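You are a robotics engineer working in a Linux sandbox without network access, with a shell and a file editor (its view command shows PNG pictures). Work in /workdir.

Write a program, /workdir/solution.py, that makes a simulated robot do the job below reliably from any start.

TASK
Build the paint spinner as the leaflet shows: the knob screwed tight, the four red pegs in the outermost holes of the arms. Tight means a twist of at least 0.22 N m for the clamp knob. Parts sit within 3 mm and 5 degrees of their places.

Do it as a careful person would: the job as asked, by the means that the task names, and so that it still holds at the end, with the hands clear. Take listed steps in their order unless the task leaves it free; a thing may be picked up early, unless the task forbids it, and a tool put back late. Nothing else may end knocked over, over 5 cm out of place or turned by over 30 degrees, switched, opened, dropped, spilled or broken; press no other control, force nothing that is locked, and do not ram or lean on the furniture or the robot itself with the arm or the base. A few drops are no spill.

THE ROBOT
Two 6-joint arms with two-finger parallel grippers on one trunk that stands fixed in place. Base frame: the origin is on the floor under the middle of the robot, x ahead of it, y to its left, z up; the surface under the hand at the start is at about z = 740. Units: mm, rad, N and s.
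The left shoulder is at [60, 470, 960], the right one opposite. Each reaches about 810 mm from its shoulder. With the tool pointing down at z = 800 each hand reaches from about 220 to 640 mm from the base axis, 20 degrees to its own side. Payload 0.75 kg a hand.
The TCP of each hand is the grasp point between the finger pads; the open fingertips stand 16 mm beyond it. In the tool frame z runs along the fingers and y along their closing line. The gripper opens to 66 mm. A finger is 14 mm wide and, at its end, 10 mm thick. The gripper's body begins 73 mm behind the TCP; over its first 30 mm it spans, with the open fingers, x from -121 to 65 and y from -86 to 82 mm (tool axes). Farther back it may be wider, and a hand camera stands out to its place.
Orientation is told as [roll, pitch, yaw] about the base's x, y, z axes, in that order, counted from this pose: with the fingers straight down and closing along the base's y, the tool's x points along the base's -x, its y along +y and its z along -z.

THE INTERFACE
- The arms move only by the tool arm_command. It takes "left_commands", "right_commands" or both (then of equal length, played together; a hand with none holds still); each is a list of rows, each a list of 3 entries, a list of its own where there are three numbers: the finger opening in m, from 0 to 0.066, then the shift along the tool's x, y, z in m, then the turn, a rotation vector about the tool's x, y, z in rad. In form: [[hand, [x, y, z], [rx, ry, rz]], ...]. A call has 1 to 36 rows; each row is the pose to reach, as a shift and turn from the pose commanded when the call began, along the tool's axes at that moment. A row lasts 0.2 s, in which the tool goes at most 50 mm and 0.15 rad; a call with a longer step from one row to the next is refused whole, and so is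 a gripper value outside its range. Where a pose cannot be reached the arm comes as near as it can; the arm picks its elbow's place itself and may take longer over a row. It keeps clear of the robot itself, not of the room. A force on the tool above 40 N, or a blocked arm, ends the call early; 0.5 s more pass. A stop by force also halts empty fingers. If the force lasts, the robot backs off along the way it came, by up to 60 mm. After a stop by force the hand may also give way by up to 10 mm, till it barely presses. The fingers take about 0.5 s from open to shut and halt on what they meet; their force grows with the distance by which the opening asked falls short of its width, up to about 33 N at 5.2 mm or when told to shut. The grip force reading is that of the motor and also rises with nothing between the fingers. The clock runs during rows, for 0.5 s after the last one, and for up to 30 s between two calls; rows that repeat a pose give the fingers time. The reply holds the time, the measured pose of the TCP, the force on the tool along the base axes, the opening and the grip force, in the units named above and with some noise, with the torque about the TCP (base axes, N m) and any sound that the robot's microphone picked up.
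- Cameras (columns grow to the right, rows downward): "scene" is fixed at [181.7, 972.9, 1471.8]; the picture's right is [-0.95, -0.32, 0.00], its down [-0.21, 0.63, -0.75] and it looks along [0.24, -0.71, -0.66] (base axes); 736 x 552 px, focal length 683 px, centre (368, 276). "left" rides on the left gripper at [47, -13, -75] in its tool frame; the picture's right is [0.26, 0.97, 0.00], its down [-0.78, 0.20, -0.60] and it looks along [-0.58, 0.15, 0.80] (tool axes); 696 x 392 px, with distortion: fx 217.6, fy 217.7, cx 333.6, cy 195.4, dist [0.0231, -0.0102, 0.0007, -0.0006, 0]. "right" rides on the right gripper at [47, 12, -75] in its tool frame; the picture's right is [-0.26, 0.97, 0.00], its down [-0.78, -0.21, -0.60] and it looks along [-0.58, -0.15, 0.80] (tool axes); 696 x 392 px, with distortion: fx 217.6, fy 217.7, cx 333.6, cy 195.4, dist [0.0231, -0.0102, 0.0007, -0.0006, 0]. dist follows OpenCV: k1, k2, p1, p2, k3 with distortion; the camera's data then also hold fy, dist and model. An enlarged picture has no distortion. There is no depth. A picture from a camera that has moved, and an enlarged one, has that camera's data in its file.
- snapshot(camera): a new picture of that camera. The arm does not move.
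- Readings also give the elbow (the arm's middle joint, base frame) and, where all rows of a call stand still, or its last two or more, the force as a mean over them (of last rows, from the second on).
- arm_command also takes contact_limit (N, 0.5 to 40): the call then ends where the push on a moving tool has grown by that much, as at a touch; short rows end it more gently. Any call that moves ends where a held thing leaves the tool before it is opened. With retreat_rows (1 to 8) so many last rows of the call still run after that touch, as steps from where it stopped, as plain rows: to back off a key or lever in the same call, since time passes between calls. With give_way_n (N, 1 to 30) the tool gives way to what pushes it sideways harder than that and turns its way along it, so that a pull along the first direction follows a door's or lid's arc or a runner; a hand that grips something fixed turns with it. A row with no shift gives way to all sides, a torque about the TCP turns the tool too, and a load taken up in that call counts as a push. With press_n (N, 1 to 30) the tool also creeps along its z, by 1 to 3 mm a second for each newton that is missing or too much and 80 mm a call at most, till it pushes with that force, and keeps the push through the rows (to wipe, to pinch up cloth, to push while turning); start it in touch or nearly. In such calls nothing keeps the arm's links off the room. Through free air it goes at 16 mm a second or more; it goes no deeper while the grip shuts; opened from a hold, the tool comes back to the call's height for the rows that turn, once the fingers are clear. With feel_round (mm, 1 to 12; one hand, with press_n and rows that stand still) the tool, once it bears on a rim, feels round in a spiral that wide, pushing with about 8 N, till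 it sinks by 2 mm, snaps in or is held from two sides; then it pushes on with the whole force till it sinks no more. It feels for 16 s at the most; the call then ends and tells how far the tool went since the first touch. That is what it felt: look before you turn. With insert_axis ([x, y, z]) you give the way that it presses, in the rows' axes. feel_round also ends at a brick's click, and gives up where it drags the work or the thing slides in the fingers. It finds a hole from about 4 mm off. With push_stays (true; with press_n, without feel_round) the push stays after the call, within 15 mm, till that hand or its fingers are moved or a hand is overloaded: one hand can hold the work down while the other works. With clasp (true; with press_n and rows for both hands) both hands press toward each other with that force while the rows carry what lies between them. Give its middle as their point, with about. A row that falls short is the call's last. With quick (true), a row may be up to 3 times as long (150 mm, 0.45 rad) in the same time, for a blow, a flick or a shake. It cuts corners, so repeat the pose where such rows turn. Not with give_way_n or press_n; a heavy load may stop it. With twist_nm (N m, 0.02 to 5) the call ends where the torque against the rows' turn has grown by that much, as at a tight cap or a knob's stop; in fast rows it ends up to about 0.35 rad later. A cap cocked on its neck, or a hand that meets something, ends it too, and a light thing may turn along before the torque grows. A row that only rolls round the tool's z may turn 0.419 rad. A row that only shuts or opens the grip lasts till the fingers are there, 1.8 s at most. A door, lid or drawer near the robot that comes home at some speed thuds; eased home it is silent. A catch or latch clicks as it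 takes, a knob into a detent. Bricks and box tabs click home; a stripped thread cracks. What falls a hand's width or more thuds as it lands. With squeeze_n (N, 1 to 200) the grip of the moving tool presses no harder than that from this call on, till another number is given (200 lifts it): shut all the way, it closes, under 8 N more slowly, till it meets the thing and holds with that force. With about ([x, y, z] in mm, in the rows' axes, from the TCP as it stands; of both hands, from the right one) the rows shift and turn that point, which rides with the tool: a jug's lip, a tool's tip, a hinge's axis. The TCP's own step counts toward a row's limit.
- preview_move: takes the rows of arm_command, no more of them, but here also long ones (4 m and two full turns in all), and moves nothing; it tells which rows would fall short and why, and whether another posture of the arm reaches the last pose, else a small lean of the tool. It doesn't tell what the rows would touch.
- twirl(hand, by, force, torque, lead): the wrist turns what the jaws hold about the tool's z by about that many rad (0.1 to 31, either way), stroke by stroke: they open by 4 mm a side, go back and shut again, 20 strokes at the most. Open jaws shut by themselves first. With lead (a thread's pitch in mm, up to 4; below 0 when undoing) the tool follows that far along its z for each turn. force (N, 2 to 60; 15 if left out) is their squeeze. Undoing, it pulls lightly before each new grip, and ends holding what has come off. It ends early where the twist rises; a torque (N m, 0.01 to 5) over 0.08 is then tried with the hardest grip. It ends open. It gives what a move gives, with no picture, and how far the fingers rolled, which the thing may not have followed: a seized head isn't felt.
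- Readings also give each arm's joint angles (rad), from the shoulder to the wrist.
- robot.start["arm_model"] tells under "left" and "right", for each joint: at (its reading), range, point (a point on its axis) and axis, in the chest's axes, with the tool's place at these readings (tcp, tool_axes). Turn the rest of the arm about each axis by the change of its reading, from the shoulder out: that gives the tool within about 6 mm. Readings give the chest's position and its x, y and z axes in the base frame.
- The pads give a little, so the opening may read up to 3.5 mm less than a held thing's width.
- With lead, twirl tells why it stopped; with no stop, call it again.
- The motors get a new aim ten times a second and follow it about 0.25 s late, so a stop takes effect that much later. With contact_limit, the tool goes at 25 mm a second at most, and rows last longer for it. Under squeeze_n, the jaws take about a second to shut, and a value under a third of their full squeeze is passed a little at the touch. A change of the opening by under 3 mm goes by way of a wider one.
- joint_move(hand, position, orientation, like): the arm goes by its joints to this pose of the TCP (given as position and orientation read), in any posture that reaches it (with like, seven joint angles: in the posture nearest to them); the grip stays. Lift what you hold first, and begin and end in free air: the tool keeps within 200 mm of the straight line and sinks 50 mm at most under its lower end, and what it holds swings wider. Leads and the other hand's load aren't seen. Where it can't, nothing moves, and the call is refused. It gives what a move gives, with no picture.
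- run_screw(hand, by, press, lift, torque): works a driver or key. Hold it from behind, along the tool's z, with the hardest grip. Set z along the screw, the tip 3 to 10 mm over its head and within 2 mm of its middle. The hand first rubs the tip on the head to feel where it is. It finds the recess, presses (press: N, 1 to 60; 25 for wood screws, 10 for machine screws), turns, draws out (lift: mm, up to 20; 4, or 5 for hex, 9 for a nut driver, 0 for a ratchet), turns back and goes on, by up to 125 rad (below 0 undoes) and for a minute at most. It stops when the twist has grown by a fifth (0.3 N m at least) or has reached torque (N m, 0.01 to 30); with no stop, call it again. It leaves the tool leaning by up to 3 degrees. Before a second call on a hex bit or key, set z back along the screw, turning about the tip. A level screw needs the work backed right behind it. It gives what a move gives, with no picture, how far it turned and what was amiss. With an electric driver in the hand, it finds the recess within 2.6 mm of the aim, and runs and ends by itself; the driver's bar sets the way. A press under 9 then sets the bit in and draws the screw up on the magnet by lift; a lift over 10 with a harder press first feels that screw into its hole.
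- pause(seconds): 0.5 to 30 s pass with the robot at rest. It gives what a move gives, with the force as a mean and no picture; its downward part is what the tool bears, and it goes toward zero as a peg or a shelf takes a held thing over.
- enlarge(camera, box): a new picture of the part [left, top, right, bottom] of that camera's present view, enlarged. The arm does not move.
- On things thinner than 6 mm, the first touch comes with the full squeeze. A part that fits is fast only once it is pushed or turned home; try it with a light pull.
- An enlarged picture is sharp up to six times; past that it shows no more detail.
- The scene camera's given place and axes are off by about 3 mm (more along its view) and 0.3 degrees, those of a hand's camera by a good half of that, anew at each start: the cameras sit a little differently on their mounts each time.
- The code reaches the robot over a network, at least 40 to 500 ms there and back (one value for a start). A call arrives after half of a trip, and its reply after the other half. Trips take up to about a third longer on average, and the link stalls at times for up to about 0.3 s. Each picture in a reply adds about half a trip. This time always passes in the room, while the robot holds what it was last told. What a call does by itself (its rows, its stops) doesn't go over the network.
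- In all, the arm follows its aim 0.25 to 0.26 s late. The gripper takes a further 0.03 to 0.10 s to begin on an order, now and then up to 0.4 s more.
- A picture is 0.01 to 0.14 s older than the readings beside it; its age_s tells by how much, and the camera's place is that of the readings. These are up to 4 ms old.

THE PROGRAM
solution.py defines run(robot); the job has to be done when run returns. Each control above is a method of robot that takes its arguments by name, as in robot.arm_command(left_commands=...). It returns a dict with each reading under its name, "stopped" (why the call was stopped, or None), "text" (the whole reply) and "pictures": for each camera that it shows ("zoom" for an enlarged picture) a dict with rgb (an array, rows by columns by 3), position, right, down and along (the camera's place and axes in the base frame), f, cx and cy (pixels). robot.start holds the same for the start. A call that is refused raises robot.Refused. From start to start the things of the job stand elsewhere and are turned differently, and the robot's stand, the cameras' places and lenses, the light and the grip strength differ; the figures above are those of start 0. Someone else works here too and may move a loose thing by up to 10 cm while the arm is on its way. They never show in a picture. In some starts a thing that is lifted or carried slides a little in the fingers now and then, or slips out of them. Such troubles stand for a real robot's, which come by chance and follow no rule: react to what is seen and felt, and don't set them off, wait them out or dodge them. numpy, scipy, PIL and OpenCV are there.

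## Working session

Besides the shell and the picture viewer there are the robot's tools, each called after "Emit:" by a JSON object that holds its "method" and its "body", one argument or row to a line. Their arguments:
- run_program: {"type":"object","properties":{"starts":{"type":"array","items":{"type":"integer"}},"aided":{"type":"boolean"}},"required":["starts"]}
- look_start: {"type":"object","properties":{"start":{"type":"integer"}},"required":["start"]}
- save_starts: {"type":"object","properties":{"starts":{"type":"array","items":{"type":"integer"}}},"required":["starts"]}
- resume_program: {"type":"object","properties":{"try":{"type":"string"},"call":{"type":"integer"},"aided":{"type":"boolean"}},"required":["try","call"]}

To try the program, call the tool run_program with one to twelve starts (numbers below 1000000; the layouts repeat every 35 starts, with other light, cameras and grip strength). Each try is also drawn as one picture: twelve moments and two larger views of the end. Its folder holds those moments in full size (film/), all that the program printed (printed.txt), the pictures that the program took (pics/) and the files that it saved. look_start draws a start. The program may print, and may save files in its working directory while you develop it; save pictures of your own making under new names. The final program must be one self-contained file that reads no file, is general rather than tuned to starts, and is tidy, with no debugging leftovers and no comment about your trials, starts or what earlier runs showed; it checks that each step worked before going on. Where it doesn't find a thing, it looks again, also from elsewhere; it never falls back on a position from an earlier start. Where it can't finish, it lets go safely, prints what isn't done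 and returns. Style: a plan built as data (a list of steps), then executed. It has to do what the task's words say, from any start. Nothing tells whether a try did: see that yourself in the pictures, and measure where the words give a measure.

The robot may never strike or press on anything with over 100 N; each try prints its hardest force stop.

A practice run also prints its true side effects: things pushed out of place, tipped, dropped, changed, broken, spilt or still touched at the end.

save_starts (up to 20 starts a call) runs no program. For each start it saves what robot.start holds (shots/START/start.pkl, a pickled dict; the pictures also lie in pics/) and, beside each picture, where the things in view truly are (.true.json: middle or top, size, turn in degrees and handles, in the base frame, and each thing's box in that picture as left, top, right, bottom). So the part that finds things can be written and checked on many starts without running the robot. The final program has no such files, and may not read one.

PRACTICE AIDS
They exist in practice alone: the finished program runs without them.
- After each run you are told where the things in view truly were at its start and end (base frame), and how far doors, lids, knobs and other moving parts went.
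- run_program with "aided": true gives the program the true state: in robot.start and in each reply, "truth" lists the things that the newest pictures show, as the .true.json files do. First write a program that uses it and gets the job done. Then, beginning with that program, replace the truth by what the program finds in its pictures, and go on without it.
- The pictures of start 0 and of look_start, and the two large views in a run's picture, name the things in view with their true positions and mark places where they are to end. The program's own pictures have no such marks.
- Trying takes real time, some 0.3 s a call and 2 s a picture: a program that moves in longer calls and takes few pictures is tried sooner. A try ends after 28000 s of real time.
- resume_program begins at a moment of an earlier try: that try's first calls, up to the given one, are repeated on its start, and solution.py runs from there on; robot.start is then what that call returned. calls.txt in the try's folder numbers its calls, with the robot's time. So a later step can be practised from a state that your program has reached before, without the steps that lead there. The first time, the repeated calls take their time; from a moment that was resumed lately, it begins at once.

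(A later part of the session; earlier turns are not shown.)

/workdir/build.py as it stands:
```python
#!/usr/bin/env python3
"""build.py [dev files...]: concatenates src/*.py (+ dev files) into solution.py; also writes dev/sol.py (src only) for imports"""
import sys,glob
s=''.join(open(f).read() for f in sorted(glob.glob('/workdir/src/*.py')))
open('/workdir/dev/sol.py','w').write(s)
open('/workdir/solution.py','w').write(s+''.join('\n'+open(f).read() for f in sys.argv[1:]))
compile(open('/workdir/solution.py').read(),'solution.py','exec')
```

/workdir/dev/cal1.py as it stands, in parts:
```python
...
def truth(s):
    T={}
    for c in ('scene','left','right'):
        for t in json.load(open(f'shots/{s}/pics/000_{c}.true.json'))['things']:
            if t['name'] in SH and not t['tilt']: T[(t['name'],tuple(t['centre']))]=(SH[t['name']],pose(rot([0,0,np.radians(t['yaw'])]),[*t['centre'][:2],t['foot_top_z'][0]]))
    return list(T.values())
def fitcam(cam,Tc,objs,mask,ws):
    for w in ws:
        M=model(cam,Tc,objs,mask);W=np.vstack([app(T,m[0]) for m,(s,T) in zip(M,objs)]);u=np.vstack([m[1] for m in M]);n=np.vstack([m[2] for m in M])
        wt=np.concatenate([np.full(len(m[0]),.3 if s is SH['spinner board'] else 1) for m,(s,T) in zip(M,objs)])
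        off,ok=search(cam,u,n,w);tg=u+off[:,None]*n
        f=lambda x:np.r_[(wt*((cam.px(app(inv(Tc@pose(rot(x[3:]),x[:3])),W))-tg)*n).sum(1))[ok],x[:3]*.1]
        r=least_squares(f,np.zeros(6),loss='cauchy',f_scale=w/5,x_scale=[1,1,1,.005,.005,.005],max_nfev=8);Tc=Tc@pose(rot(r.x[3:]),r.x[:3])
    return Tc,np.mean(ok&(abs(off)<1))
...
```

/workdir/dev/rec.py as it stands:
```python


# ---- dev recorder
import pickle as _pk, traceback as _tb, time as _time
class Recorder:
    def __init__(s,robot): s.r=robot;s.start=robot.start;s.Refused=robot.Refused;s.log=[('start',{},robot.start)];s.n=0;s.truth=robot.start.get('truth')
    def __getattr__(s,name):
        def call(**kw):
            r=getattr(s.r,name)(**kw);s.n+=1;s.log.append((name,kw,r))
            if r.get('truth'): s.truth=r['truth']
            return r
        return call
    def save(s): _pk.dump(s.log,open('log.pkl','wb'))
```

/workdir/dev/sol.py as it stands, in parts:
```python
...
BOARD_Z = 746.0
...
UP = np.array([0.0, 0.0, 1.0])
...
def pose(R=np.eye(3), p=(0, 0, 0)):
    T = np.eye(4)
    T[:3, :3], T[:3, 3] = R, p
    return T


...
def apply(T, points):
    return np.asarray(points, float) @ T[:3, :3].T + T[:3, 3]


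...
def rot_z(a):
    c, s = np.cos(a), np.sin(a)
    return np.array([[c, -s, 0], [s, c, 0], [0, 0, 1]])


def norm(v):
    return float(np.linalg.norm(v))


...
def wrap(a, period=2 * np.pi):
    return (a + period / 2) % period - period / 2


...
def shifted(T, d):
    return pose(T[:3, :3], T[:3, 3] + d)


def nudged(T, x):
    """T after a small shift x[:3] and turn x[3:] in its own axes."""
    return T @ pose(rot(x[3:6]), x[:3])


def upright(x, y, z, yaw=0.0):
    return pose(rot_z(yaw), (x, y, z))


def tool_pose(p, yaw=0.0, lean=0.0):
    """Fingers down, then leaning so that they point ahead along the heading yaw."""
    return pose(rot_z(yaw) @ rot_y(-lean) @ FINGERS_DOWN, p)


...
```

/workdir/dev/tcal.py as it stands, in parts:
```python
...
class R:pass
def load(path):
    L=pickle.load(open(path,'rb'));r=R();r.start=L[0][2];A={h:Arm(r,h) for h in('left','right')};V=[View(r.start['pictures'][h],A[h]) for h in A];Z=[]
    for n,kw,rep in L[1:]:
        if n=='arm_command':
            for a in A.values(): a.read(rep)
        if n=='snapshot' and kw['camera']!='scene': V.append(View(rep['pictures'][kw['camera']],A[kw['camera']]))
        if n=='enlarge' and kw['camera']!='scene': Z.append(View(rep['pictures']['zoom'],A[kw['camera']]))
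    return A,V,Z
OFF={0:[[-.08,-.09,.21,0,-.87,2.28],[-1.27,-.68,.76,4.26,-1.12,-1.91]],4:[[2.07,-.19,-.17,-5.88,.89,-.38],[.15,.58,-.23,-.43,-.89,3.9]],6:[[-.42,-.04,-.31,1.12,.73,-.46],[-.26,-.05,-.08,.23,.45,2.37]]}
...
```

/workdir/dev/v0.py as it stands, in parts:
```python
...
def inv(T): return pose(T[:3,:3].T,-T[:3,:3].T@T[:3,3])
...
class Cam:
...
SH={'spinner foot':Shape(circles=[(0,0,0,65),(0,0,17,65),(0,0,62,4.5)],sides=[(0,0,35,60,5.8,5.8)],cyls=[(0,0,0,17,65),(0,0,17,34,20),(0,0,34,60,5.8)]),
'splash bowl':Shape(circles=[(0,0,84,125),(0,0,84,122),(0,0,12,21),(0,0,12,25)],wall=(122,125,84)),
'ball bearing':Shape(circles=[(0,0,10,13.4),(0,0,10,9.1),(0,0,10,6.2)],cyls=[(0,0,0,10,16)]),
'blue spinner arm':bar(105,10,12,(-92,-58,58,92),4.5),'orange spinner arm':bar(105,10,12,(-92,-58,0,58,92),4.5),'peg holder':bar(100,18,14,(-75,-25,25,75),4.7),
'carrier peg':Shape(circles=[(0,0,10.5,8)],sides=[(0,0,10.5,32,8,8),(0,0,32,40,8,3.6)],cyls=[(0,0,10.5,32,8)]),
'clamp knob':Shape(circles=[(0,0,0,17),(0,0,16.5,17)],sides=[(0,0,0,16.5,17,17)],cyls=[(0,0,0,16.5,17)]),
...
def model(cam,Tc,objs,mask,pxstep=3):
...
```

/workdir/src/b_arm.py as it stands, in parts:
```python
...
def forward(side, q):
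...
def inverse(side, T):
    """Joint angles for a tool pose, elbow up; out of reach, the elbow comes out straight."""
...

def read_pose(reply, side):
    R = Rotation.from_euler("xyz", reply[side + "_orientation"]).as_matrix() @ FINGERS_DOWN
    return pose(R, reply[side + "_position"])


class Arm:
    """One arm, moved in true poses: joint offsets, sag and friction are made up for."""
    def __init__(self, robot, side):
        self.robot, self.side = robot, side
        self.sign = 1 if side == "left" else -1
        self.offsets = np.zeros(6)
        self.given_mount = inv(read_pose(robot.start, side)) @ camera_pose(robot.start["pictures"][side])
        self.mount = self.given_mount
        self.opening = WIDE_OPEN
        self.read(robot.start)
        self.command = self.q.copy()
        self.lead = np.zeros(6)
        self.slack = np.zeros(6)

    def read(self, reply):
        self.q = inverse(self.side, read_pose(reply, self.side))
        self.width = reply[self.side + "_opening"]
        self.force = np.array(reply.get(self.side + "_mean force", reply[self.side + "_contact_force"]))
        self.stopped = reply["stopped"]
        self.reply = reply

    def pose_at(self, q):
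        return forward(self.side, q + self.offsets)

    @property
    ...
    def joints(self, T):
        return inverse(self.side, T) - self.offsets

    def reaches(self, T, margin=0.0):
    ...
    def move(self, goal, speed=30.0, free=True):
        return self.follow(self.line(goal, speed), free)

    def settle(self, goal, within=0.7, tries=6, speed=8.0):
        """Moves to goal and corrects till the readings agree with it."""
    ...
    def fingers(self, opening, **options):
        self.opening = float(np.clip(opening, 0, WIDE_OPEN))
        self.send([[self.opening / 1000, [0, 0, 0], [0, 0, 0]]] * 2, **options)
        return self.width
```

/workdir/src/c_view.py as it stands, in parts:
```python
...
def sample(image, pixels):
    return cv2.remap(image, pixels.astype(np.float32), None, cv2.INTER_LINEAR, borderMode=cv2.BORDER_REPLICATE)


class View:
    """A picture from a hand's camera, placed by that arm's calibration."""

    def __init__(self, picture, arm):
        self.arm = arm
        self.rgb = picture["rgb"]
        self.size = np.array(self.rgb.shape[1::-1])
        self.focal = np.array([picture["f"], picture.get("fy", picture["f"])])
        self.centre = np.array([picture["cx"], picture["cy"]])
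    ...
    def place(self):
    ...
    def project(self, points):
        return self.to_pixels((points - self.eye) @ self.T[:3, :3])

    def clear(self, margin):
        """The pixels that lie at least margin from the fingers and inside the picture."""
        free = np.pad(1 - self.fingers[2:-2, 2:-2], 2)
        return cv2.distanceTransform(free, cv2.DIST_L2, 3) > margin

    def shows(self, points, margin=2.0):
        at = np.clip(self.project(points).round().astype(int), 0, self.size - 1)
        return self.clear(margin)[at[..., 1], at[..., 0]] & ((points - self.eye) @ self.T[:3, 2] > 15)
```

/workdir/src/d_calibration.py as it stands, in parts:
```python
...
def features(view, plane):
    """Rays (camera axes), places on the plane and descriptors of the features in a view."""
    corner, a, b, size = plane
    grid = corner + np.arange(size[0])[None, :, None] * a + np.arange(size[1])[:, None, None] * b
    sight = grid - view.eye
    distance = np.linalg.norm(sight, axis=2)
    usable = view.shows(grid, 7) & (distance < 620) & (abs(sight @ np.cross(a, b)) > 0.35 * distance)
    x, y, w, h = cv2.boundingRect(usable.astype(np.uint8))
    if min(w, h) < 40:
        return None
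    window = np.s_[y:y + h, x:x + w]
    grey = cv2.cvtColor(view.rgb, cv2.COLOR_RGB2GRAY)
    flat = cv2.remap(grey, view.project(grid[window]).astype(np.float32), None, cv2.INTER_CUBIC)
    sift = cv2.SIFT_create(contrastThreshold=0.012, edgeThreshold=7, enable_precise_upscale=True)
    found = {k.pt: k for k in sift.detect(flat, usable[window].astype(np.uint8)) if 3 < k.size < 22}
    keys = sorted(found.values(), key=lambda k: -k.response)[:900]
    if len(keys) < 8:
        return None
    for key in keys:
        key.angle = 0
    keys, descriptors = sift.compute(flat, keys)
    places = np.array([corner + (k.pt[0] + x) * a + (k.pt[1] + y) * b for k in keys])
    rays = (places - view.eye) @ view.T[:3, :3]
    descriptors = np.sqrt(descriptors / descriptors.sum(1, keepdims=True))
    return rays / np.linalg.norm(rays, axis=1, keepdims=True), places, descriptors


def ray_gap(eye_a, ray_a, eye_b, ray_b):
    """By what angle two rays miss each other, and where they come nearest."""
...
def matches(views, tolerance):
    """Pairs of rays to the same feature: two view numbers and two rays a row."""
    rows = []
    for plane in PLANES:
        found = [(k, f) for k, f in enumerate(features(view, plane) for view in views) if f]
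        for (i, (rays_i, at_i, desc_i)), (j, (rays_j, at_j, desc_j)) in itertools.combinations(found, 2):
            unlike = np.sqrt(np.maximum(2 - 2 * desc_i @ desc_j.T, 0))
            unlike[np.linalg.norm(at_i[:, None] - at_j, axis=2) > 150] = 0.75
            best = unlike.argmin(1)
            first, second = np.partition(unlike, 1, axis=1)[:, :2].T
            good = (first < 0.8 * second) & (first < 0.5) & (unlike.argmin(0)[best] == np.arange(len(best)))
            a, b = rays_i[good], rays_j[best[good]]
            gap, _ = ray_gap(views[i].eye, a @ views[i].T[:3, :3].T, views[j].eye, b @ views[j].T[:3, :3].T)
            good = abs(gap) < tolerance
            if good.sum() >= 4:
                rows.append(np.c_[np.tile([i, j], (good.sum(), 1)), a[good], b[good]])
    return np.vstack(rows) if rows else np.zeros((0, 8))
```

View /workdir/tmp/a.png

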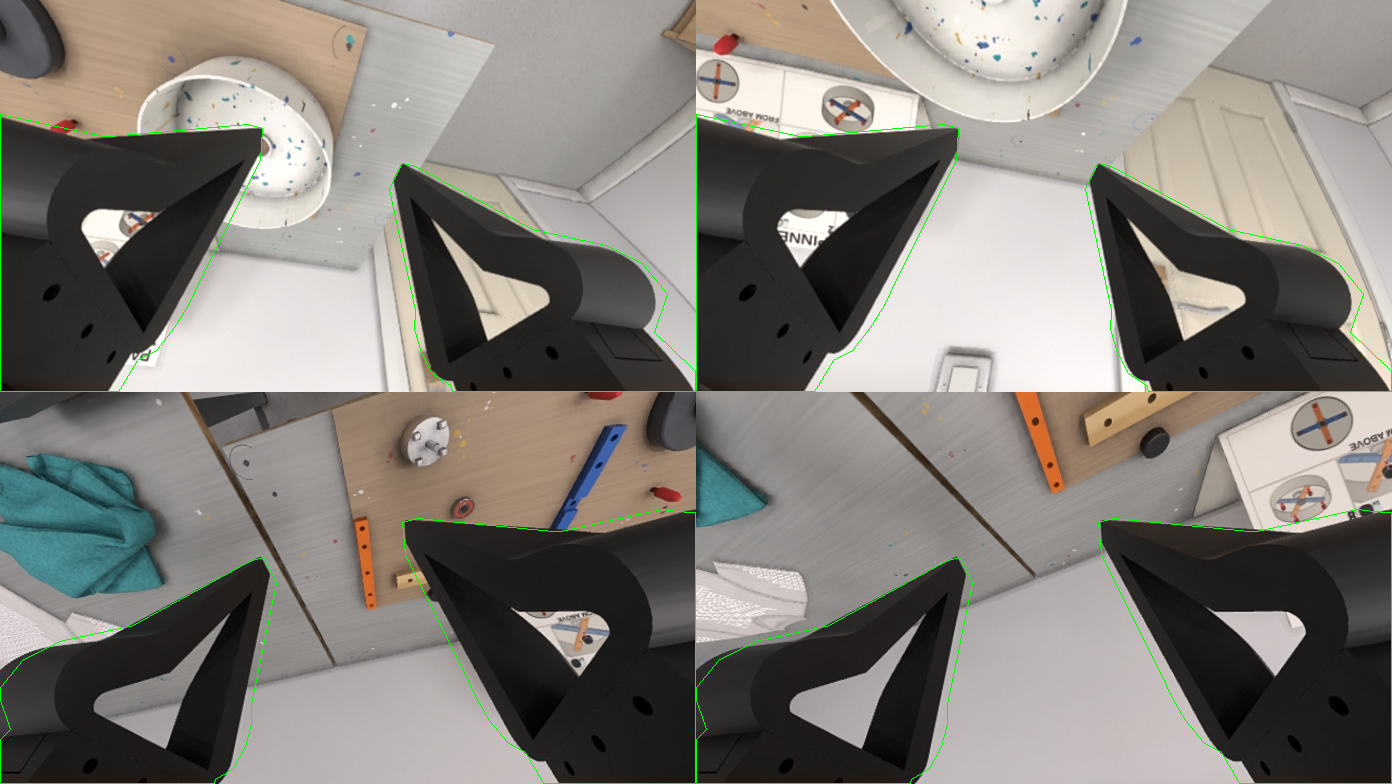

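```bash
cd /workdir && python3 - <<'E'
s=open('/workdir/src/b_arm.py').read()
s=s.replace("""        return forward(self.side, q + self.offsets)
""","""        return forward(self.side, q + self.offsets + self.flex * weight_levers(q))
""")
s=s.replace("""        self.offsets = np.zeros(6)
""","""        self.offsets = np.zeros(6)
        self.flex = np.zeros(6)
""")
s=s.replace("""        return inverse(self.side, T) - self.offsets
""","""        q = inverse(self.side, T) - self.offsets
        return q - self.flex * weight_levers(q)
""")
s=s.replace("""def read_pose(""","""def weight_levers(q):
    \"\"\"How far out the weight hangs from each joint, roughly and from a middle posture, in m.\"\"\"
    hand = 0.1 * np.sin(q[1] + q[2] + q[4])
    fore = 0.2 * np.sin(q[1] + q[2]) + hand / 2
    return np.array([0, 0.25 * np.sin(q[1] + 0.2) + fore - 0.3, fore - 0.2, 0.1 * np.sin(q[3]), hand, 0])


def read_pose(""")
open('/workdir/src/b_arm.py','w').write(s)
E
cat >> src/d_calibration.py <<'E'


def calibrate(arms, views):
    """Fits joint offsets, flex and camera mounts so that matched rays meet; tells how well."""
    pairs = matches(views, 0.15)
    if len(pairs) < 200:
        return False
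    i, j = pairs[:, 0].astype(int), pairs[:, 1].astype(int)
    pair = i * len(views) + j
    weight = np.minimum(1, np.sqrt(25 / np.bincount(pair)[pair]))
    spread = np.r_[np.tile([0.02, 0.012, 0.012, 0.05, 0.04, 0.04, 1.5, 1.5, 2, 0.003, 0.003, 0.003,
                            0.02, 0.02, 0.03, 0.03], 2), np.tile([0.25] * 3 + [0.0008] * 3, len(views))]

    def rays(x):
        x = x * spread
        for arm, own in zip(arms, x[:32].reshape(2, 16)):
            arm.offsets, arm.mount = own[:6], nudged(arm.given_mount, own[6:12])
            arm.flex = np.r_[0, own[12:], 0]
        T = np.array([nudged(view.arm.pose_at(view.q), own) @ view.arm.mount
                      for view, own in zip(views, x[32:].reshape(-1, 6))])
        return (T[i, :3, 3], np.einsum("nab,nb->na", T[i, :3, :3], pairs[:, 2:5]),
                T[j, :3, 3], np.einsum("nab,nb->na", T[j, :3, :3], pairs[:, 5:8]))

    def misses(x):
        return ray_gap(*rays(x))[0] / 0.0015

    x = np.zeros(len(spread))
    for scale in (30, 15, 8, 4, 2.5, 1.5, 1.5, 1.2, 1.2, 1.2):
        miss = misses(x)
        J = np.array([misses(x + step) - miss for step in 1e-3 * np.eye(len(x))]).T / 1e-3
        w = weight ** 2 / (1 + (miss / scale) ** 2) / max(1, scale / 2) ** 2
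        x = x - np.linalg.solve(J.T @ (w[:, None] * J) + np.eye(len(x)), J.T @ (w * miss) + x)
    agree = abs(misses(x)) < 2
    for view in views:
        view.place()
    return agree.sum() > 150 and agree.mean() > 0.4
E
./build.py && cat > dev/tcal2.py <<'E'
import sys;sys.path.insert(0,'dev')
from tcal import *
import v0,cal1,sol,os
def check(s,V):
    objs=cal1.truth(s);out={}
    for v in V:
        cam=v0.Cam(dict(rgb=v.rgb,f=v.focal[0],fy=v.focal[1],cx=v.centre[0],cy=v.centre[1],dist=v.dist,right=v.T[:3,0],down=v.T[:3,1],along=v.T[:3,2],position=v.eye))
        M=v0.model(cam,cam.T,objs,~v.clear(4));W=np.vstack([apply(T,m[0]) for m,(sh,T) in zip(M,objs) if sh is not v0.SH['spinner board']])
        if len(W)<60: continue
        Tc,q=cal1.fitcam(cam,cam.T,objs,~v.clear(4),(5,4,3,2,2));W=W[np.linalg.norm(W-v.eye,axis=1)<400]
        if len(W)<60 or q<.6: continue
        D=v.T@inv(Tc);out.setdefault(v.arm.side,[]).append((apply(D,W)-W).mean(0))
    for h,o in out.items(): print('   ',h,len(o),'mean',np.mean(o,0),'sd',np.std(o,0))
if __name__=='__main__':
  for s in map(int,sys.argv[1:]):
    A,V,Z=load(f'runs/010_start{s}/log.pkl')
    f=f'tmp/match{s}.pkl'
    if not os.path.exists(f): pickle.dump(matches(V,.15),open(f,'wb'))
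    sol.matches=lambda *a:pickle.load(open(f,'rb'))
    t=time.time();ok=calibrate(list(A.values()),V);print(s,ok,'%.1f s'%(time.time()-t))
    for a in A.values(): print('   ',np.degrees(a.offsets),a.mount[:3,3]-a.given_mount[:3,3],np.degrees(a.flex[1:5]))
    if s in OFF: print(OFF[s])
    check(s,V)
    pickle.dump({h:(a.offsets,a.flex,a.mount) for h,a in A.items()},open(f'tmp/calib{s}.pkl','wb'))
E
export OMP_NUM_THREADS=1; python3 dev/tcal2.py 0 1 2 4 > tmp/o1 & OMP_NUM_THREADS=1 python3 dev/tcal2.py 6 14 17 22 > tmp/o2; wait; cat tmp/o1 tmp/o2
```

```text
0 True 4.5 s
    [-0.09 -0.3   0.15  0.22 -0.63  2.27] [ 1.93  1.4  -2.75] [ 0.34 -0.25  0.91  0.25]
    [-1.43 -0.58  0.48  4.25 -1.   -1.96] [ 0.   -0.04 -0.65] [ 0.45 -0.34  0.48 -0.63]
[[-0.08, -0.09, 0.21, 0, -0.87, 2.28], [-1.27, -0.68, 0.76, 4.26, -1.12, -1.91]]
    left 8 mean [1.77 0.82 1.78] sd [1.   0.52 0.7 ]
    right 8 mean [1.71 1.71 1.96] sd [0.64 0.24 0.91]
1 True 4.6 s
    [ 0.54 -0.03 -0.35 -1.51 -0.65  0.68] [ 0.64  1.45 -0.69] [-0.13 -0.23  0.95 -0.2 ]
    [-0.38 -0.28 -0.15  1.12 -1.09 -2.75] [-0.65 -0.43  1.44] [-0.09 -0.09 -0.27 -0.05]
    left 7 mean [ 4.24 -0.86  0.83] sd [0.72 0.44 1.58]
    right 5 mean [ 5.4  -0.75  2.39] sd [0.11 0.45 0.54]
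2 True 4.2 s
    [-0.86 -0.49 -0.28  0.79 -1.03  3.26] [-0.18  0.91  1.82] [ 0.67 -0.13  0.79 -0.77]
    [-1.24 -0.72 -0.06  1.84  2.   -0.72] [-0.52 -0.2  -2.75] [ 0.84 -0.38  0.61 -1.05]
    left 7 mean [ 3.37 -3.41  5.71] sd [0.99 0.79 1.34]
    right 5 mean [ 0.49 -3.15  5.32] sd [0.67 0.51 1.  ]
4 True 3.9 s
    [ 2.5  -0.03  0.01 -5.93  0.82 -0.27] [-1.02 -0.66 -0.72] [ 0.35 -0.44  1.08 -0.8 ]
    [ 0.45  0.28 -0.1  -0.36 -0.92  3.7 ] [ 0.56 -0.67 -0.81] [-0.42 -0.23 -0.51  0.48]
[[2.07, -0.19, -0.17, -5.88, 0.89, -0.38], [0.15, 0.58, -0.23, -0.43, -0.89, 3.9]]
    left 8 mean [-1.71  0.78 -0.15] sd [1.97 0.44 1.79]
    right 7 mean [ 0.91  1.24 -2.56] sd [0.54 0.77 0.95]
6 True 4.6 s
    [-0.41 -0.04 -0.41  1.29  0.72 -0.47] [ 1.27  0.46 -2.18] [-0.57  0.08 -0.17 -0.28]
    [-0.04 -0.17 -0.22  0.1   0.56  2.64] [-0.86 -0.58 -0.5 ] [-0.15 -0.31  0.24  0.03]
[[-0.42, -0.04, -0.31, 1.12, 0.73, -0.46], [-0.26, -0.05, -0.08, 0.23, 0.45, 2.37]]
    right 6 mean [-0.19 -0.41  2.47] sd [0.17 0.35 0.43]
    left 5 mean [-0.37  0.96  3.58] sd [0.22 0.46 0.33]
14 True 4.2 s
    [-0.02 -0.08 -0.09  0.54  1.64  1.47] [ 0.48  2.12 -0.5 ] [-0.23 -0.09 -0.21 -0.44]
    [ 0.52  0.11 -0.56 -1.08  0.94 -0.49] [ 1.32  1.19 -0.68] [ 0.09 -0.13  0.66 -0.53]
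    left 8 mean [-2.62  1.01  1.47] sd [0.96 0.9  0.85]
    right 7 mean [-1.64  1.04  1.21] sd [0.43 0.27 0.75]
17 True 3.9 s
    [ 0.09 -0.04 -0.5   0.2   1.46  0.07] [-0.25  0.35 -2.17] [-0.08  0.39 -0.74  0.73]
    [ 1.31 -0.05  0.01 -3.27 -0.79  1.71] [ 0.19 -0.13 -0.46] [-0.21 -0.19 -0.    0.04]
    left 7 mean [-0.57  2.11  2.05] sd [0.75 0.55 0.51]
    right 6 mean [0.54 0.78 0.99] sd [1.09 0.25 1.44]
22 True 4.3 s
    [ 0.01 -0.05  0.01 -0.83  0.65  2.28] [ 1.87 -1.64 -2.4 ] [-0.04 -0.03 -0.89 -0.03]
    [ 0.85  0.04  0.2  -3.4   0.95 -1.25] [ 0.5  -0.17 -1.17] [-0.24 -0.18  0.02  0.31]
    right 5 mean [-4.64 -2.68  0.07] sd [0.2  0.29 0.71]
    left 7 mean [-2.46 -2.29 -0.07] sd [1.2  0.3  0.42]
```

```bash
cd /workdir
cat > dev/tru.py <<'E'
import json,numpy as np
SHORT={'spinner foot':'foot','splash bowl':'bowl','ball bearing':'bearing','spinner hub':'hub','blue spinner arm':'blue','orange spinner arm':'orange','carrier peg':'peg','clamp knob':'knob','spinner board':'board','peg holder':'holder','spinner leaflet':'leaflet'}
def things(s):
    T={}
    for c in ('scene','left','right'):
        for t in json.load(open(f'/workdir/shots/{s}/pics/000_{c}.true.json'))['things']:
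            if t['name'] in SHORT: T[(SHORT[t['name']],tuple(t['centre']))]=dict(t,name=SHORT[t['name']])
    return list(T.values())
if __name__=='__main__':
  for s in (0,1,2,4,6,14,17,22):
    T=things(s);f=[t for t in T if t['name']=='foot'][0]['centre']
    print(s,' '.join('%s(%d,%d|%d,%d|%d)'%(t['name'],*t['centre'][:2],np.hypot(t['centre'][0]-60,t['centre'][1]-470),np.hypot(t['centre'][0]-60,t['centre'][1]+470),np.hypot(t['centre'][0]-f[0],t['centre'][1]-f[1]))+('y%d'%t['yaw'] if t['name'] in('blue','orange') else '') for t in T if t['name']!='leaflet'))
E
python3 dev/tru.py
```

```text
0 foot(351,153|430,687|0) bowl(455,456|395,1006|320) bearing(421,-148|715,483|309) hub(310,-215|729,357|370) blue(468,30|600,645|169)y175 orange(495,-312|894,462|486)y-3 peg(485,169|520,767|134) peg(590,-44|738,679|309) peg(314,-14|546,521|171) peg(610,87|670,782|267) knob(605,-177|845,618|416) board(441,133|508,713|92) holder(541,-159|791,572|365)
1 foot(544,8|669,680|0) bowl(443,351|401,905|357) bearing(292,18|508,540|252) hub(283,-53|568,472|268) blue(404,-86|653,515|168)y88 orange(487,-312|890,455|325)y-102 peg(281,-231|735,325|355) peg(370,-290|820,358|345) peg(621,-313|963,582|330) peg(563,-332|946,521|340) knob(683,-190|907,683|241) board(448,95|539,685|129) holder(553,-195|827,564|203)
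2 foot(461,156|509,743|0) bowl(404,420|347,954|270) bearing(580,24|685,717|177) hub(323,-84|613,467|276) blue(418,-145|711,483|304)y-90 orange(428,-314|866,399|471)y-10 peg(359,-214|746,393|383) peg(345,72|489,612|143) peg(484,-33|657,608|190) peg(272,-211|713,334|412) knob(468,-214|796,481|370) board(448,145|506,727|17) holder(553,-145|788,590|314)
4 foot(413,181|456,740|0) bowl(426,462|366,1001|281) bearing(305,2|528,531|209) hub(312,-156|674,402|351) blue(368,-145|687,447|329)y-90 orange(423,-145|714,487|326)y-90 peg(485,68|585,685|133) peg(351,57|505,602|138) peg(478,-21|644,613|212) peg(274,-279|778,286|480) knob(335,-299|816,323|486) board(398,145|468,701|39) holder(503,-145|757,549|338)
6 foot(534,224|534,840|0) bowl(557,485|497,1076|262) bearing(340,-63|602,494|346) hub(672,-207|912,666|452) blue(468,-95|696,554|325)y-90 orange(523,-95|730,595|319)y-90 peg(421,2|591,594|249) peg(386,176|438,723|155) peg(523,72|610,712|152) peg(603,109|652,793|134) knob(470,63|577,672|173) board(498,195|517,796|46) holder(603,-95|783,659|326)
14 foot(387,181|436,728|0) bowl(453,439|394,990|266) bearing(416,-240|794,423|421) hub(326,-299|813,316|483) blue(468,-145|738,521|335)y-90 orange(549,-321|929,511|527)y-15 peg(546,-139|779,588|357) peg(536,35|644,693|208) peg(339,-137|668,434|321) peg(665,-159|872,680|439) knob(400,-122|682,486|303) board(498,145|545,755|116) holder(603,-145|820,632|391)
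17 foot(527,347|482,941|0) bowl(400,598|363,1120|281) bearing(498,110|566,726|238) hub(401,196|437,748|196) blue(405,-47|621,545|412)y-90 orange(669,-140|861,692|507)y-97 peg(472,180|503,769|175) peg(344,135|439,668|280) peg(573,228|567,866|127) peg(469,-201|785,489|551) knob(371,-211|748,404|579) board(438,243|440,807|136) holder(540,-48|706,639|395)
22 foot(418,199|449,758|0) bowl(448,453|388,1001|255) bearing(292,62|469,580|186) hub(291,-19|540,506|252) blue(470,-222|804,479|424)y164 orange(444,-16|619,594|216)y87 peg(358,89|483,633|125) peg(565,208|568,845|147) peg(321,-201|719,374|411) peg(592,96|650,776|202) knob(271,-100|607,425|333) holder(551,-44|710,650|277) board(448,247|447,815|56)
```

```bash
cd /workdir && cat > dev/tcol.py <<'E'
import sys;sys.path.insert(0,'dev')
from tcal import *
from tru import things
def loadcal(s):
    A,V,Z=load(f'runs/010_start{s}/log.pkl');c=pickle.load(open(f'tmp/calib{s}.pkl','rb'))
    for h,a in A.items(): a.offsets,a.flex,a.mount=c[h]
    for v in V+Z:v.place()
    return A,V,Z
if __name__=='__main__':
  rng=np.random.default_rng(0)
  PT={'board':np.c_[rng.uniform(-400,400,400),rng.uniform(-160,160,400),np.full(400,6)],'blue':[(x,0,12) for x in(-75,-40,-30,30,40,75)],'peg':[(0,0,22),(0,0,26)],'knob':[(0,0,16),(4,0,16),(0,4,16)],'foot':[(45,0,20),(0,45,20),(-45,0,20),(0,-45,20)],'holder':[(x,0,14) for x in(-50,0,50)],'hub':[(12,0,30),(0,12,30),(-12,0,30),(0,-12,30)],'bowl':[(50,0,3),(0,50,3),(-50,0,3),(0,-50,3)]}
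  PT['orange']=PT['blue']
  for s in (0,1,2,4,6,14,17,22):
    A,V,Z=loadcal(s)
    for h in A:
        C={};ex=[]
        for v in V:
            if v.arm.side!=h: continue
            for t in things(s):
                if t['name'] in PT:
                    W=apply(upright(*t['centre'][:2],t['foot_top_z'][0],np.radians(t['yaw'])),PT[t['name']]);W=W[v.shows(W,4)&(np.linalg.norm(W-v.eye,axis=1)<450)]
                    if len(W):
                        c=sample(v.rgb,v.project(W)[None])[0];C.setdefault(t['name'],[]).extend(c)
                        if t['name']=='board': ex.append(int(np.median(c[:,1])))
        b=np.median(C['board'],0)
        print(s,h[0],b.astype(int),min(ex),max(ex),' '.join(k[:3]+str((np.median(C[k],0)/b*[170,140,110]).astype(int)).replace('  ',' ') for k in sorted(C) if k!='board'))
E
python3 dev/tcol.py
```

```text
0 l [172 147 123] 137 201 blu[ 62 98 158] bow[248 236 216] foo[94 92 90] hol[252 211 149] peg[167 42 38]
0 r [147 123 103] 110 133 blu[ 64 101 165] foo[86 84 84] hol[240 195 137] hub[257 245 232] kno[55 52 50] ora[245 119 43] peg[152 38 34]
1 l [161 144 123] 131 169 blu[ 65 97 155] bow[239 222 199] foo[78 75 73] hol[244 194 136] hub[216 203 192]
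1 r [144 126 100] 106 131 blu[ 65 103 171] foo[82 82 81] hol[240 194 138] hub[279 264 250] kno[51 50 48] ora[233 115 48] peg[157 38 34]
2 l [175 150 123] 139 199 blu[ 65 100 161] bow[238 224 206] foo[86 82 78] hol[238 198 139] hub[186 173 161] kno[57 54 51] peg[153 41 35]
2 r [158 139 117] 127 151 blu[ 66 103 165] foo[87 85 80] hol[242 197 135] hub[220 208 190] kno[59 56 53] ora[229 115 45] peg[158 41 35]
4 l [143 122  98] 114 161 blu[ 64 103 171] bow[255 242 224] foo[87 84 84] hol[224 181 129] ora[232 111 42] peg[171 42 39]
4 r [162 137 114] 114 140 blu[ 69 107 169] foo[82 82 79] hol[237 195 136] hub[201 193 178] kno[65 62 58] ora[243 120 45] peg[152 41 36]
6 l [169 152 128] 136 196 blu[ 62 101 163] bow[243 228 208] foo[79 78 77] hol[229 196 140] kno[56 54 52] ora[232 118 46] peg[173 44 40]
6 r [169 136 112] 115 150 blu[ 66 109 172] foo[76 76 72] hol[223 188 127] hub[154 150 138] kno[62 60 55] ora[249 127 45] peg[146 40 34]
14 l [174 160 138] 150 243 blu[ 61 96 157] bow[241 223 203] foo[88 86 83] hol[227 190 136] kno[60 57 55] peg[170 44 40]
14 r [144 123 100] 116 133 blu[ 66 105 170] foo[82 81 80] hol[238 194 136] hub[243 232 223] kno[63 60 58] ora[242 118 42] peg[168 43 38]
17 l [162 139 114] 126 195 blu[ 68 104 166] bow[247 236 215] foo[79 77 77] hol[250 203 143] hub[166 156 145] kno[58 55 52] peg[160 41 36]
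17 r [150 127 102] 116 144 blu[ 72 110 172] hol[233 190 130] hub[200 189 173] kno[53 49 46] ora[228 110 39] peg[167 41 36]
22 l [187 171 146] 160 204 blu[ 57 84 133] bow[231 208 192] foo[83 81 79] hol[230 185 127] hub[210 199 185] kno[75 72 70] ora[230 116 46] peg[178 47 42]
22 r [152 141 121] 134 172 blu[ 58 93 156] foo[82 82 80] hol[218 176 124] hub[268 250 231] kno[76 73 70] ora[234 115 47] peg[140 39 36]
```

```bash
cd /workdir && python3 - <<'E'
s=open('/workdir/src/d_calibration.py').read()
s=s.replace('''"""Rays (camera axes), places on the plane and descriptors of the features in a view."""''','''"""A view's features: rays (camera axes), places on the plane, descriptors, and which are on bare board."""''')
s=s.replace("""    grey = cv2.cvtColor(view.rgb, cv2.COLOR_RGB2GRAY)
    flat = cv2.remap(grey, view.project(grid[window]).astype(np.float32), None, cv2.INTER_CUBIC)
""","""    colour = cv2.remap(view.rgb, view.project(grid[window]).astype(np.float32), None, cv2.INTER_CUBIC)
    flat = cv2.cvtColor(colour, cv2.COLOR_RGB2GRAY)
""")
s=s.replace("""    return rays / np.linalg.norm(rays, axis=1, keepdims=True), places, descriptors
""","""    bare = cv2.blur(board_coloured(colour), (25, 25)) > 0.8
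    on_board = np.array([bare[int(k.pt[1]), int(k.pt[0])] and k.size < 10 and a[2] == 0 for k in keys])
    return rays / np.linalg.norm(rays, axis=1, keepdims=True), places, descriptors, on_board
""")
s=s.replace("(i, (rays_i, at_i, desc_i)), (j, (rays_j, at_j, desc_j)) in","(i, (rays_i, at_i, desc_i, flat_i)), (j, (rays_j, at_j, desc_j, _)) in")
s=s.replace("""            good = abs(gap) < tolerance
            if good.sum() >= 4:
                rows.append(np.c_[np.tile([i, j], (good.sum(), 1)), a[good], b[good]])
    return np.vstack(rows) if rows else np.zeros((0, 8))""","""            if (abs(gap) < tolerance).sum() >= 4:
                rows.append(np.c_[np.tile([i, j], (len(a), 1)), a, b, flat_i[good]][abs(gap) < tolerance])
    return np.vstack(rows) if rows else np.zeros((0, 9))""")
s=s.replace("two view numbers and two rays a row","two view numbers, two rays and 'on the board' a row")
s=s.replace("""    weight = np.minimum(1, np.sqrt(25 / np.bincount(pair)[pair]))
""","""    flat = pairs[:, 8] > 0
    weight = np.r_[np.minimum(1, np.sqrt(25 / np.bincount(pair)[pair])), np.ones(flat.sum())]
""")
s=s.replace("""        return ray_gap(*rays(x))[0] / 0.0015
""","""        eye_a, ray_a, eye_b, ray_b = rays(x)
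        spot = eye_a[flat] + ray_a[flat] * (BOARD_Z - eye_a[flat, 2:]) / np.minimum(ray_a[flat, 2:], -0.1)
        sight, across = spot - eye_b[flat], np.cross(ray_b[flat], np.cross(ray_b[flat], (eye_a - eye_b)[flat]))
        off_board = (sight * across).sum(1) / (np.linalg.norm(sight, axis=1) * np.linalg.norm(across, axis=1) + 1e-9)
        return np.r_[ray_gap(eye_a, ray_a, eye_b, ray_b)[0], off_board / 1.7] / 0.0015
""")
open('/workdir/src/d_calibration.py','w').write(s)
s=open('/workdir/src/c_view.py').read()
s=s.replace("class View:",'''def board_coloured(rgb):
    r, g, b = np.moveaxis(np.log(rgb.astype(np.float32) + 1), -1, 0)
    return ((abs(r - b - 0.33) < 0.15) & (abs(r - g - 0.15) < 0.11) & (g > 4.2)).astype(np.float32)


class View:''')
open('/workdir/src/c_view.py','w').write(s)
E
./build.py; rm tmp/match*.pkl; export OMP_NUM_THREADS=1; python3 dev/tcal2.py 0 1 2 4 > tmp/o1 & OMP_NUM_THREADS=1 python3 dev/tcal2.py 6 14 17 22 > tmp/o2; wait; cat tmp/o1 tmp/o2; python3 -c "
import pickle
for s in (0,1,2,4,6,14,17,22): m=pickle.load(open(f'tmp/match{s}.pkl','rb'));print(len(m),m[:,8].sum())"
```

```text
0 True 6.4 s
    [-0.06 -0.2   0.2   0.21 -0.68  2.28] [ 2.03  1.57 -2.32] [ 0.37 -0.33  0.31  0.37]
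    [-1.46 -0.49  0.55  4.31 -1.14 -2.02] [ 0.18 -0.12  0.27] [ 0.28 -0.3  -0.   -0.24]
[[-0.08, -0.09, 0.21, 0, -0.87, 2.28], [-1.27, -0.68, 0.76, 4.26, -1.12, -1.91]]
    left 8 mean [1.54 1.2  0.25] sd [1.04 0.6  0.84]
    right 8 mean [ 1.63  1.99 -0.03] sd [0.63 0.24 0.91]
1 True 7.5 s
    [ 0.59  0.13 -0.36 -1.52 -0.76  0.74] [0.85 1.52 0.03] [-0.13 -0.18  0.25 -0.04]
    [-0.43 -0.17 -0.1   1.14 -1.24 -2.76] [-0.47 -0.44  2.3 ] [-0.35 -0.07 -0.74  0.26]
    left 8 mean [ 4.24 -0.92  0.26] sd [1.4  0.68 1.43]
    right 7 mean [ 5.69 -0.8   0.31] sd [0.15 0.33 0.5 ]
2 True 5.2 s
    [-0.77 -0.09 -0.32  0.76 -1.3   3.34] [0.09 1.36 4.22] [ 0.06  0.54 -1.25  0.23]
    [-1.4  -0.33 -0.07  1.88  1.84 -0.73] [-0.36 -0.38 -1.1 ] [ 0.25 -0.13  0.06 -0.13]
    right 6 mean [ 1.13 -3.9   0.45] sd [0.78 0.54 0.88]
    left 6 mean [ 4.88 -3.57  1.34] sd [1.17 0.68 1.05]
4 True 5.7 s
    [ 2.47 -0.06 -0.06 -5.93  0.85 -0.25] [-0.99 -0.41 -1.17] [ 0.22 -0.42  0.86 -1.22]
    [ 0.43  0.13 -0.06 -0.39 -0.83  3.69] [ 0.52 -0.4  -1.09] [ 0.14 -0.31 -0.31  0.06]
[[2.07, -0.19, -0.17, -5.88, 0.89, -0.38], [0.15, 0.58, -0.23, -0.43, -0.89, 3.9]]
    left 8 mean [-1.59  0.37  0.91] sd [1.93 0.4  1.53]
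    right 6 mean [ 0.93  0.92 -1.33] sd [0.59 0.61 1.04]
6 True 6.3 s
    [-0.4   0.18 -0.49  1.27  0.64 -0.42] [ 1.19  0.49 -1.47] [-0.93  0.46 -1.16  0.11]
    [-0.13  0.04 -0.23  0.19  0.49  2.6 ] [-0.6  -0.66 -0.25] [-0.5  -0.27  0.27  0.  ]
[[-0.42, -0.04, -0.31, 1.12, 0.73, -0.46], [-0.26, -0.05, -0.08, 0.23, 0.45, 2.37]]
    right 6 mean [-0.17 -0.71  0.47] sd [0.13 0.35 0.4 ]
    left 5 mean [0.01 0.55 1.48] sd [0.26 0.69 0.26]
14 True 6.8 s
    [ 0.03  0.13 -0.3   0.49  1.71  1.53] [ 0.63  2.15 -0.33] [-0.75  0.26 -0.91 -0.33]
    [ 0.47  0.28 -0.63 -1.08  0.94 -0.47] [ 1.4   1.32 -0.37] [-0.01 -0.11  0.68 -0.23]
    left 8 mean [-2.61  1.19  0.75] sd [0.84 0.73 0.84]
    right 7 mean [-1.35  0.55 -0.05] sd [0.43 0.24 0.59]
17 True 4.7 s
    [ 0.13  0.13 -0.62  0.15  1.42  0.13] [-0.31  0.42 -2.18] [-0.88  1.   -1.97  0.54]
    [ 1.25  0.06 -0.08 -3.29 -0.69  1.72] [ 0.17  0.11 -0.56] [-0.05 -0.02  0.23  0.02]
    left 7 mean [-0.09  1.67  1.32] sd [0.72 0.55 0.49]
    right 6 mean [ 0.86 -0.    0.4 ] sd [1.   0.32 1.53]
22 True 6.2 s
    [ 0.03  0.04 -0.11 -0.86  0.72  2.27] [ 1.94 -1.61 -2.97] [-0.67  0.34 -1.12 -0.17]
    [ 0.83  0.16  0.05 -3.42  1.08 -1.26] [ 0.48 -0.02 -1.72] [-0.27 -0.12  0.05  0.13]
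    right 5 mean [-4.52 -2.9   0.29] sd [0.23 0.32 0.63]
    left 7 mean [-2.59 -2.53  0.29] sd [1.21 0.29 0.43]
2821 422.0
3331 464.0
3109 367.0
1956 216.0
3029 372.0
2659 514.0
2531 164.0
2262 286.0
```

```bash
cd /workdir && cat > tmp/z.py <<'E'
import sys;sys.path.insert(0,'dev')
from tcol import *
o=[]
for s in (0,22):
    A,V,Z=loadcal(s)
    for v in (Z[0],Z[3]):
        x=(255*(v.rgb[...,::-1]/255.)**.6).astype(np.uint8).copy()
        for sg in(-1,1):
            for p in [(7.5,33*sg,16),(-7.5,33*sg,16),(7.5,39*sg,16),(10,33*sg,0),(-10,33*sg,0)]:
                u=v.project(apply(v.tool,p));cv2.circle(x,tuple(u.round().astype(int)),2,(0,255,0),-1)
        o.append(x[:390])
cv2.imwrite('tmp/a.png',np.vstack([np.hstack(o[:2]),np.hstack(o[2:])]))
E
python3 tmp/z.py
```

```text
(no output)
```

View /workdir/tmp/a.png

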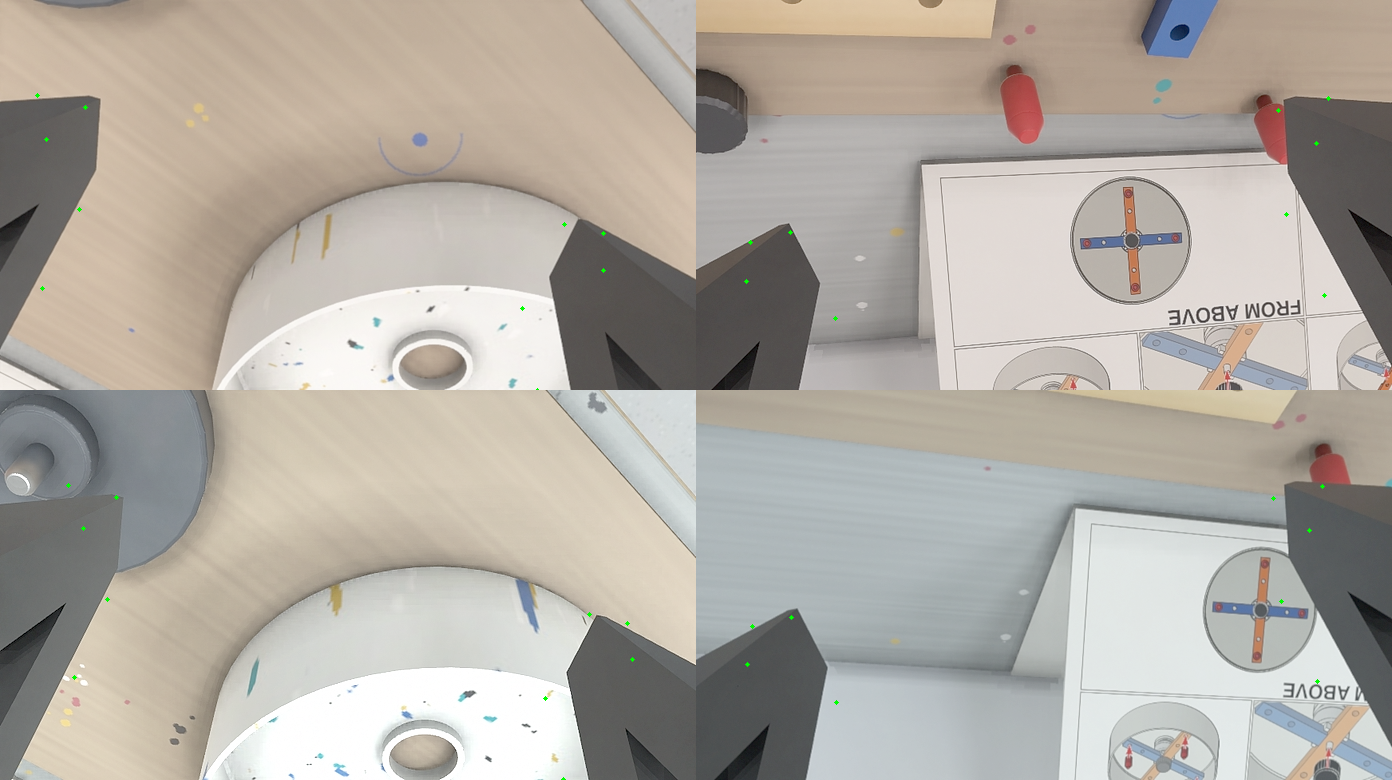

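```bash
cd /workdir
python3 - <<'E' > dev/cal22.py
import pickle,numpy as np
c=pickle.load(open('/workdir/tmp/calib22.pkl','rb'))
import sys;sys.path.insert(0,'/workdir/dev')
from tcal import load
A,V,Z=load('/workdir/runs/010_start22/log.pkl')
print('CAL=',{h:[x.tolist() for x in v]+[A[h].given_mount.tolist()] for h,v in c.items()})
E
cat > dev/exp_lib.py <<'E'
np.set_printoptions(precision=1,suppress=True,linewidth=200)
SHIFT={'left':np.array([-2.6,-2.5,0]),'right':np.array([-4.5,-2.9,0])}
def setup(robot,first):
    A={}
    for h in('left','right'):
        a=Arm.__new__(Arm);a.robot,a.side,a.sign=robot,h,1 if h=='left' else -1
        a.offsets,a.flex,a.mount,a.given_mount=[np.array(x) for x in CAL[h]]
        a.read(robot.start);a.opening=66.;a.command=a.q.copy();a.lead=np.zeros(6);a.slack=np.zeros(6);A[h]=a
    return A
def say(a): print('    >',[l for l in a.reply['text'].split('\n') if not l.startswith(('left','right','chest','time'))],'F',a.force,'M',a.reply[a.side+'_moment'],'w',a.width)
def zoom(a,p,size):
    cam=a.T@a.mount;l=apply(inv(cam),p);u=l[:2]/l[2]*217.6+[333.6,195.4];h=max(33,size/l[2]*217.6);w=h*1.775
    u=np.clip(u,[w,h],[696-w,392-h]);return a.robot.enlarge(camera=a.side,box=[int(u[0]-w),int(u[1]-h),int(u[0]+w),int(u[1]+h)])
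def find(r,name,near):
    c=[t for t in r['truth'] if name in t['name']]
    if not c: print('no truth',name);return None
    t=min(c,key=lambda t:norm(np.array(t['centre'][:2])-near[:2]));return t
def show(t): return (t['name'],t['centre'],t['yaw'],t['tilt'],t['foot_top_z']) if t else None
def tell(a,*names):
    r=a.robot.snapshot(camera='scene');print('   TRUTH',[show(t) for t in r['truth'] if any(n in t['name'] for n in names)])
def gpose(p,yaw,lean=0,x=2.5,tip=0.):
    T=tool_pose(p,yaw,lean);return T@pose(p=(-x,0,-16+tip))
def pick(a,G,op,size=30,zup=900,look=True):
    p=apply(G,(2.5,0,16));a.move(shifted(G,UP*(zup-G[2,3])));a.fingers(op)
    a.move(shifted(G,UP*45))
    if look: zoom(a,p+UP*10,size)
    a.settle(shifted(G,UP*12),tries=2);a.settle(G);print('pick err',a.T[:3,3]-G[:3,3],'w',a.fingers(0));a.move(shifted(G,UP*20),6);a.move(shifted(G,UP*(zup-G[2,3])),15);say(a)
def servo(a,name,G,xy,size=30,n=3,yaw=None):
    for k in range(n):
        a.settle(G);t=find(zoom(a,apply(a.T,(2.5,0,16)),size),name,xy);e=np.array(xy[:2])-t['centre'][:2];print('  servo',show(t),'e',e,'tool',a.T[:3,3]-G[:3,3])
        dy=0 if yaw is None else wrap(np.radians(yaw-t['yaw']),np.pi)
        if norm(e)<.6 and abs(dy)<.02: return a.T,t
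        c=np.array(t['centre']);G=shifted(pose(rot_z(dy),c)@pose(p=-c)@a.T,np.r_[e,G[2,3]-a.T[2,3]])
    a.settle(G);return G,t
def descend(a,G,depth,over=4,step=3):
    for d in np.r_[np.arange(step,depth,step),depth,depth+over]:
        a.move(shifted(G,-UP*d),3,free=False);print('   d %.1f'%d,a.T[:3,3]-G[:3,3]+UP*d,a.force,a.stopped or '',[l for l in a.reply['text'].split('\n') if 'sound' in l or 'hear' in l])
        if a.stopped or a.T[2,3]-G[2,3]+d>7: break
def leave(a,op,name,size=35):
    p=apply(a.T,(2.5,0,16));a.move(a.T,3,free=False);a.fingers(op);say(a);G=a.T;a.move(shifted(G,UP*50),10);print('  left',show(find(zoom(a,p,size),name,p)));a.move(shifted(G,UP*(920-G[2,3])))
E
cat > dev/exp_p1.py <<'E'
def run(robot):
    robot=Recorder(robot)
    try:
        A=setup(robot,True);L,R=A['left'],A['right'];S=SHIFT['left']
        R.move(tool_pose((260,-520,1030)))
        G=gpose(S+(358,89,746+19),-.5);pick(L,G,40)
        G=shifted(G,(-58,211,0));L.move(shifted(G,UP*135),15);G,t=servo(L,'peg',shifted(G,UP*8),(300,300),n=1);descend(L,G,8,2);leave(L,40,'peg')
        L.move(tool_pose((400,200,900),0));zoom(L,np.array([418,199,785.]),80);L.move(tool_pose((420,200,850),0));zoom(L,np.array([418,199,790.]),35);L.move(tool_pose((400,200,920),0))
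        G=tool_pose(S+(448-123.5,453,816),-1.57);pick(L,G,30,zup=905,look=False)
        G=shifted(G,(-30,-254,0));L.move(shifted(G,UP*89),15);G,t=servo(L,'bowl',shifted(G,UP*45),(418,199),size=150,n=2);robot.snapshot(camera='left');descend(L,G,23,3,6);leave(L,30,'bowl',150)
        G=gpose(S+(292,62,747.5),-1.2);pick(L,G,55)
        G=shifted(G,(126,137,0));L.move(shifted(G,UP*140),15);G,t=servo(L,'bearing',shifted(G,UP*66),(418,199));descend(L,G,32,4,4);leave(L,50,'bearing')
        G=gpose(S+(291,-19,758),-1.2);pick(L,G,66,45)
        G=shifted(G,(127,218,0));L.move(shifted(G,UP*135),15);G,t=servo(L,'hub',shifted(G,UP*67),(418,199),45);descend(L,G,32,4,4);leave(L,66,'hub',45)
    finally: robot.save()
E
./build.py dev/rec.py dev/cal22.py dev/exp_lib.py dev/exp_p1.py
```

```text
(no output)
```

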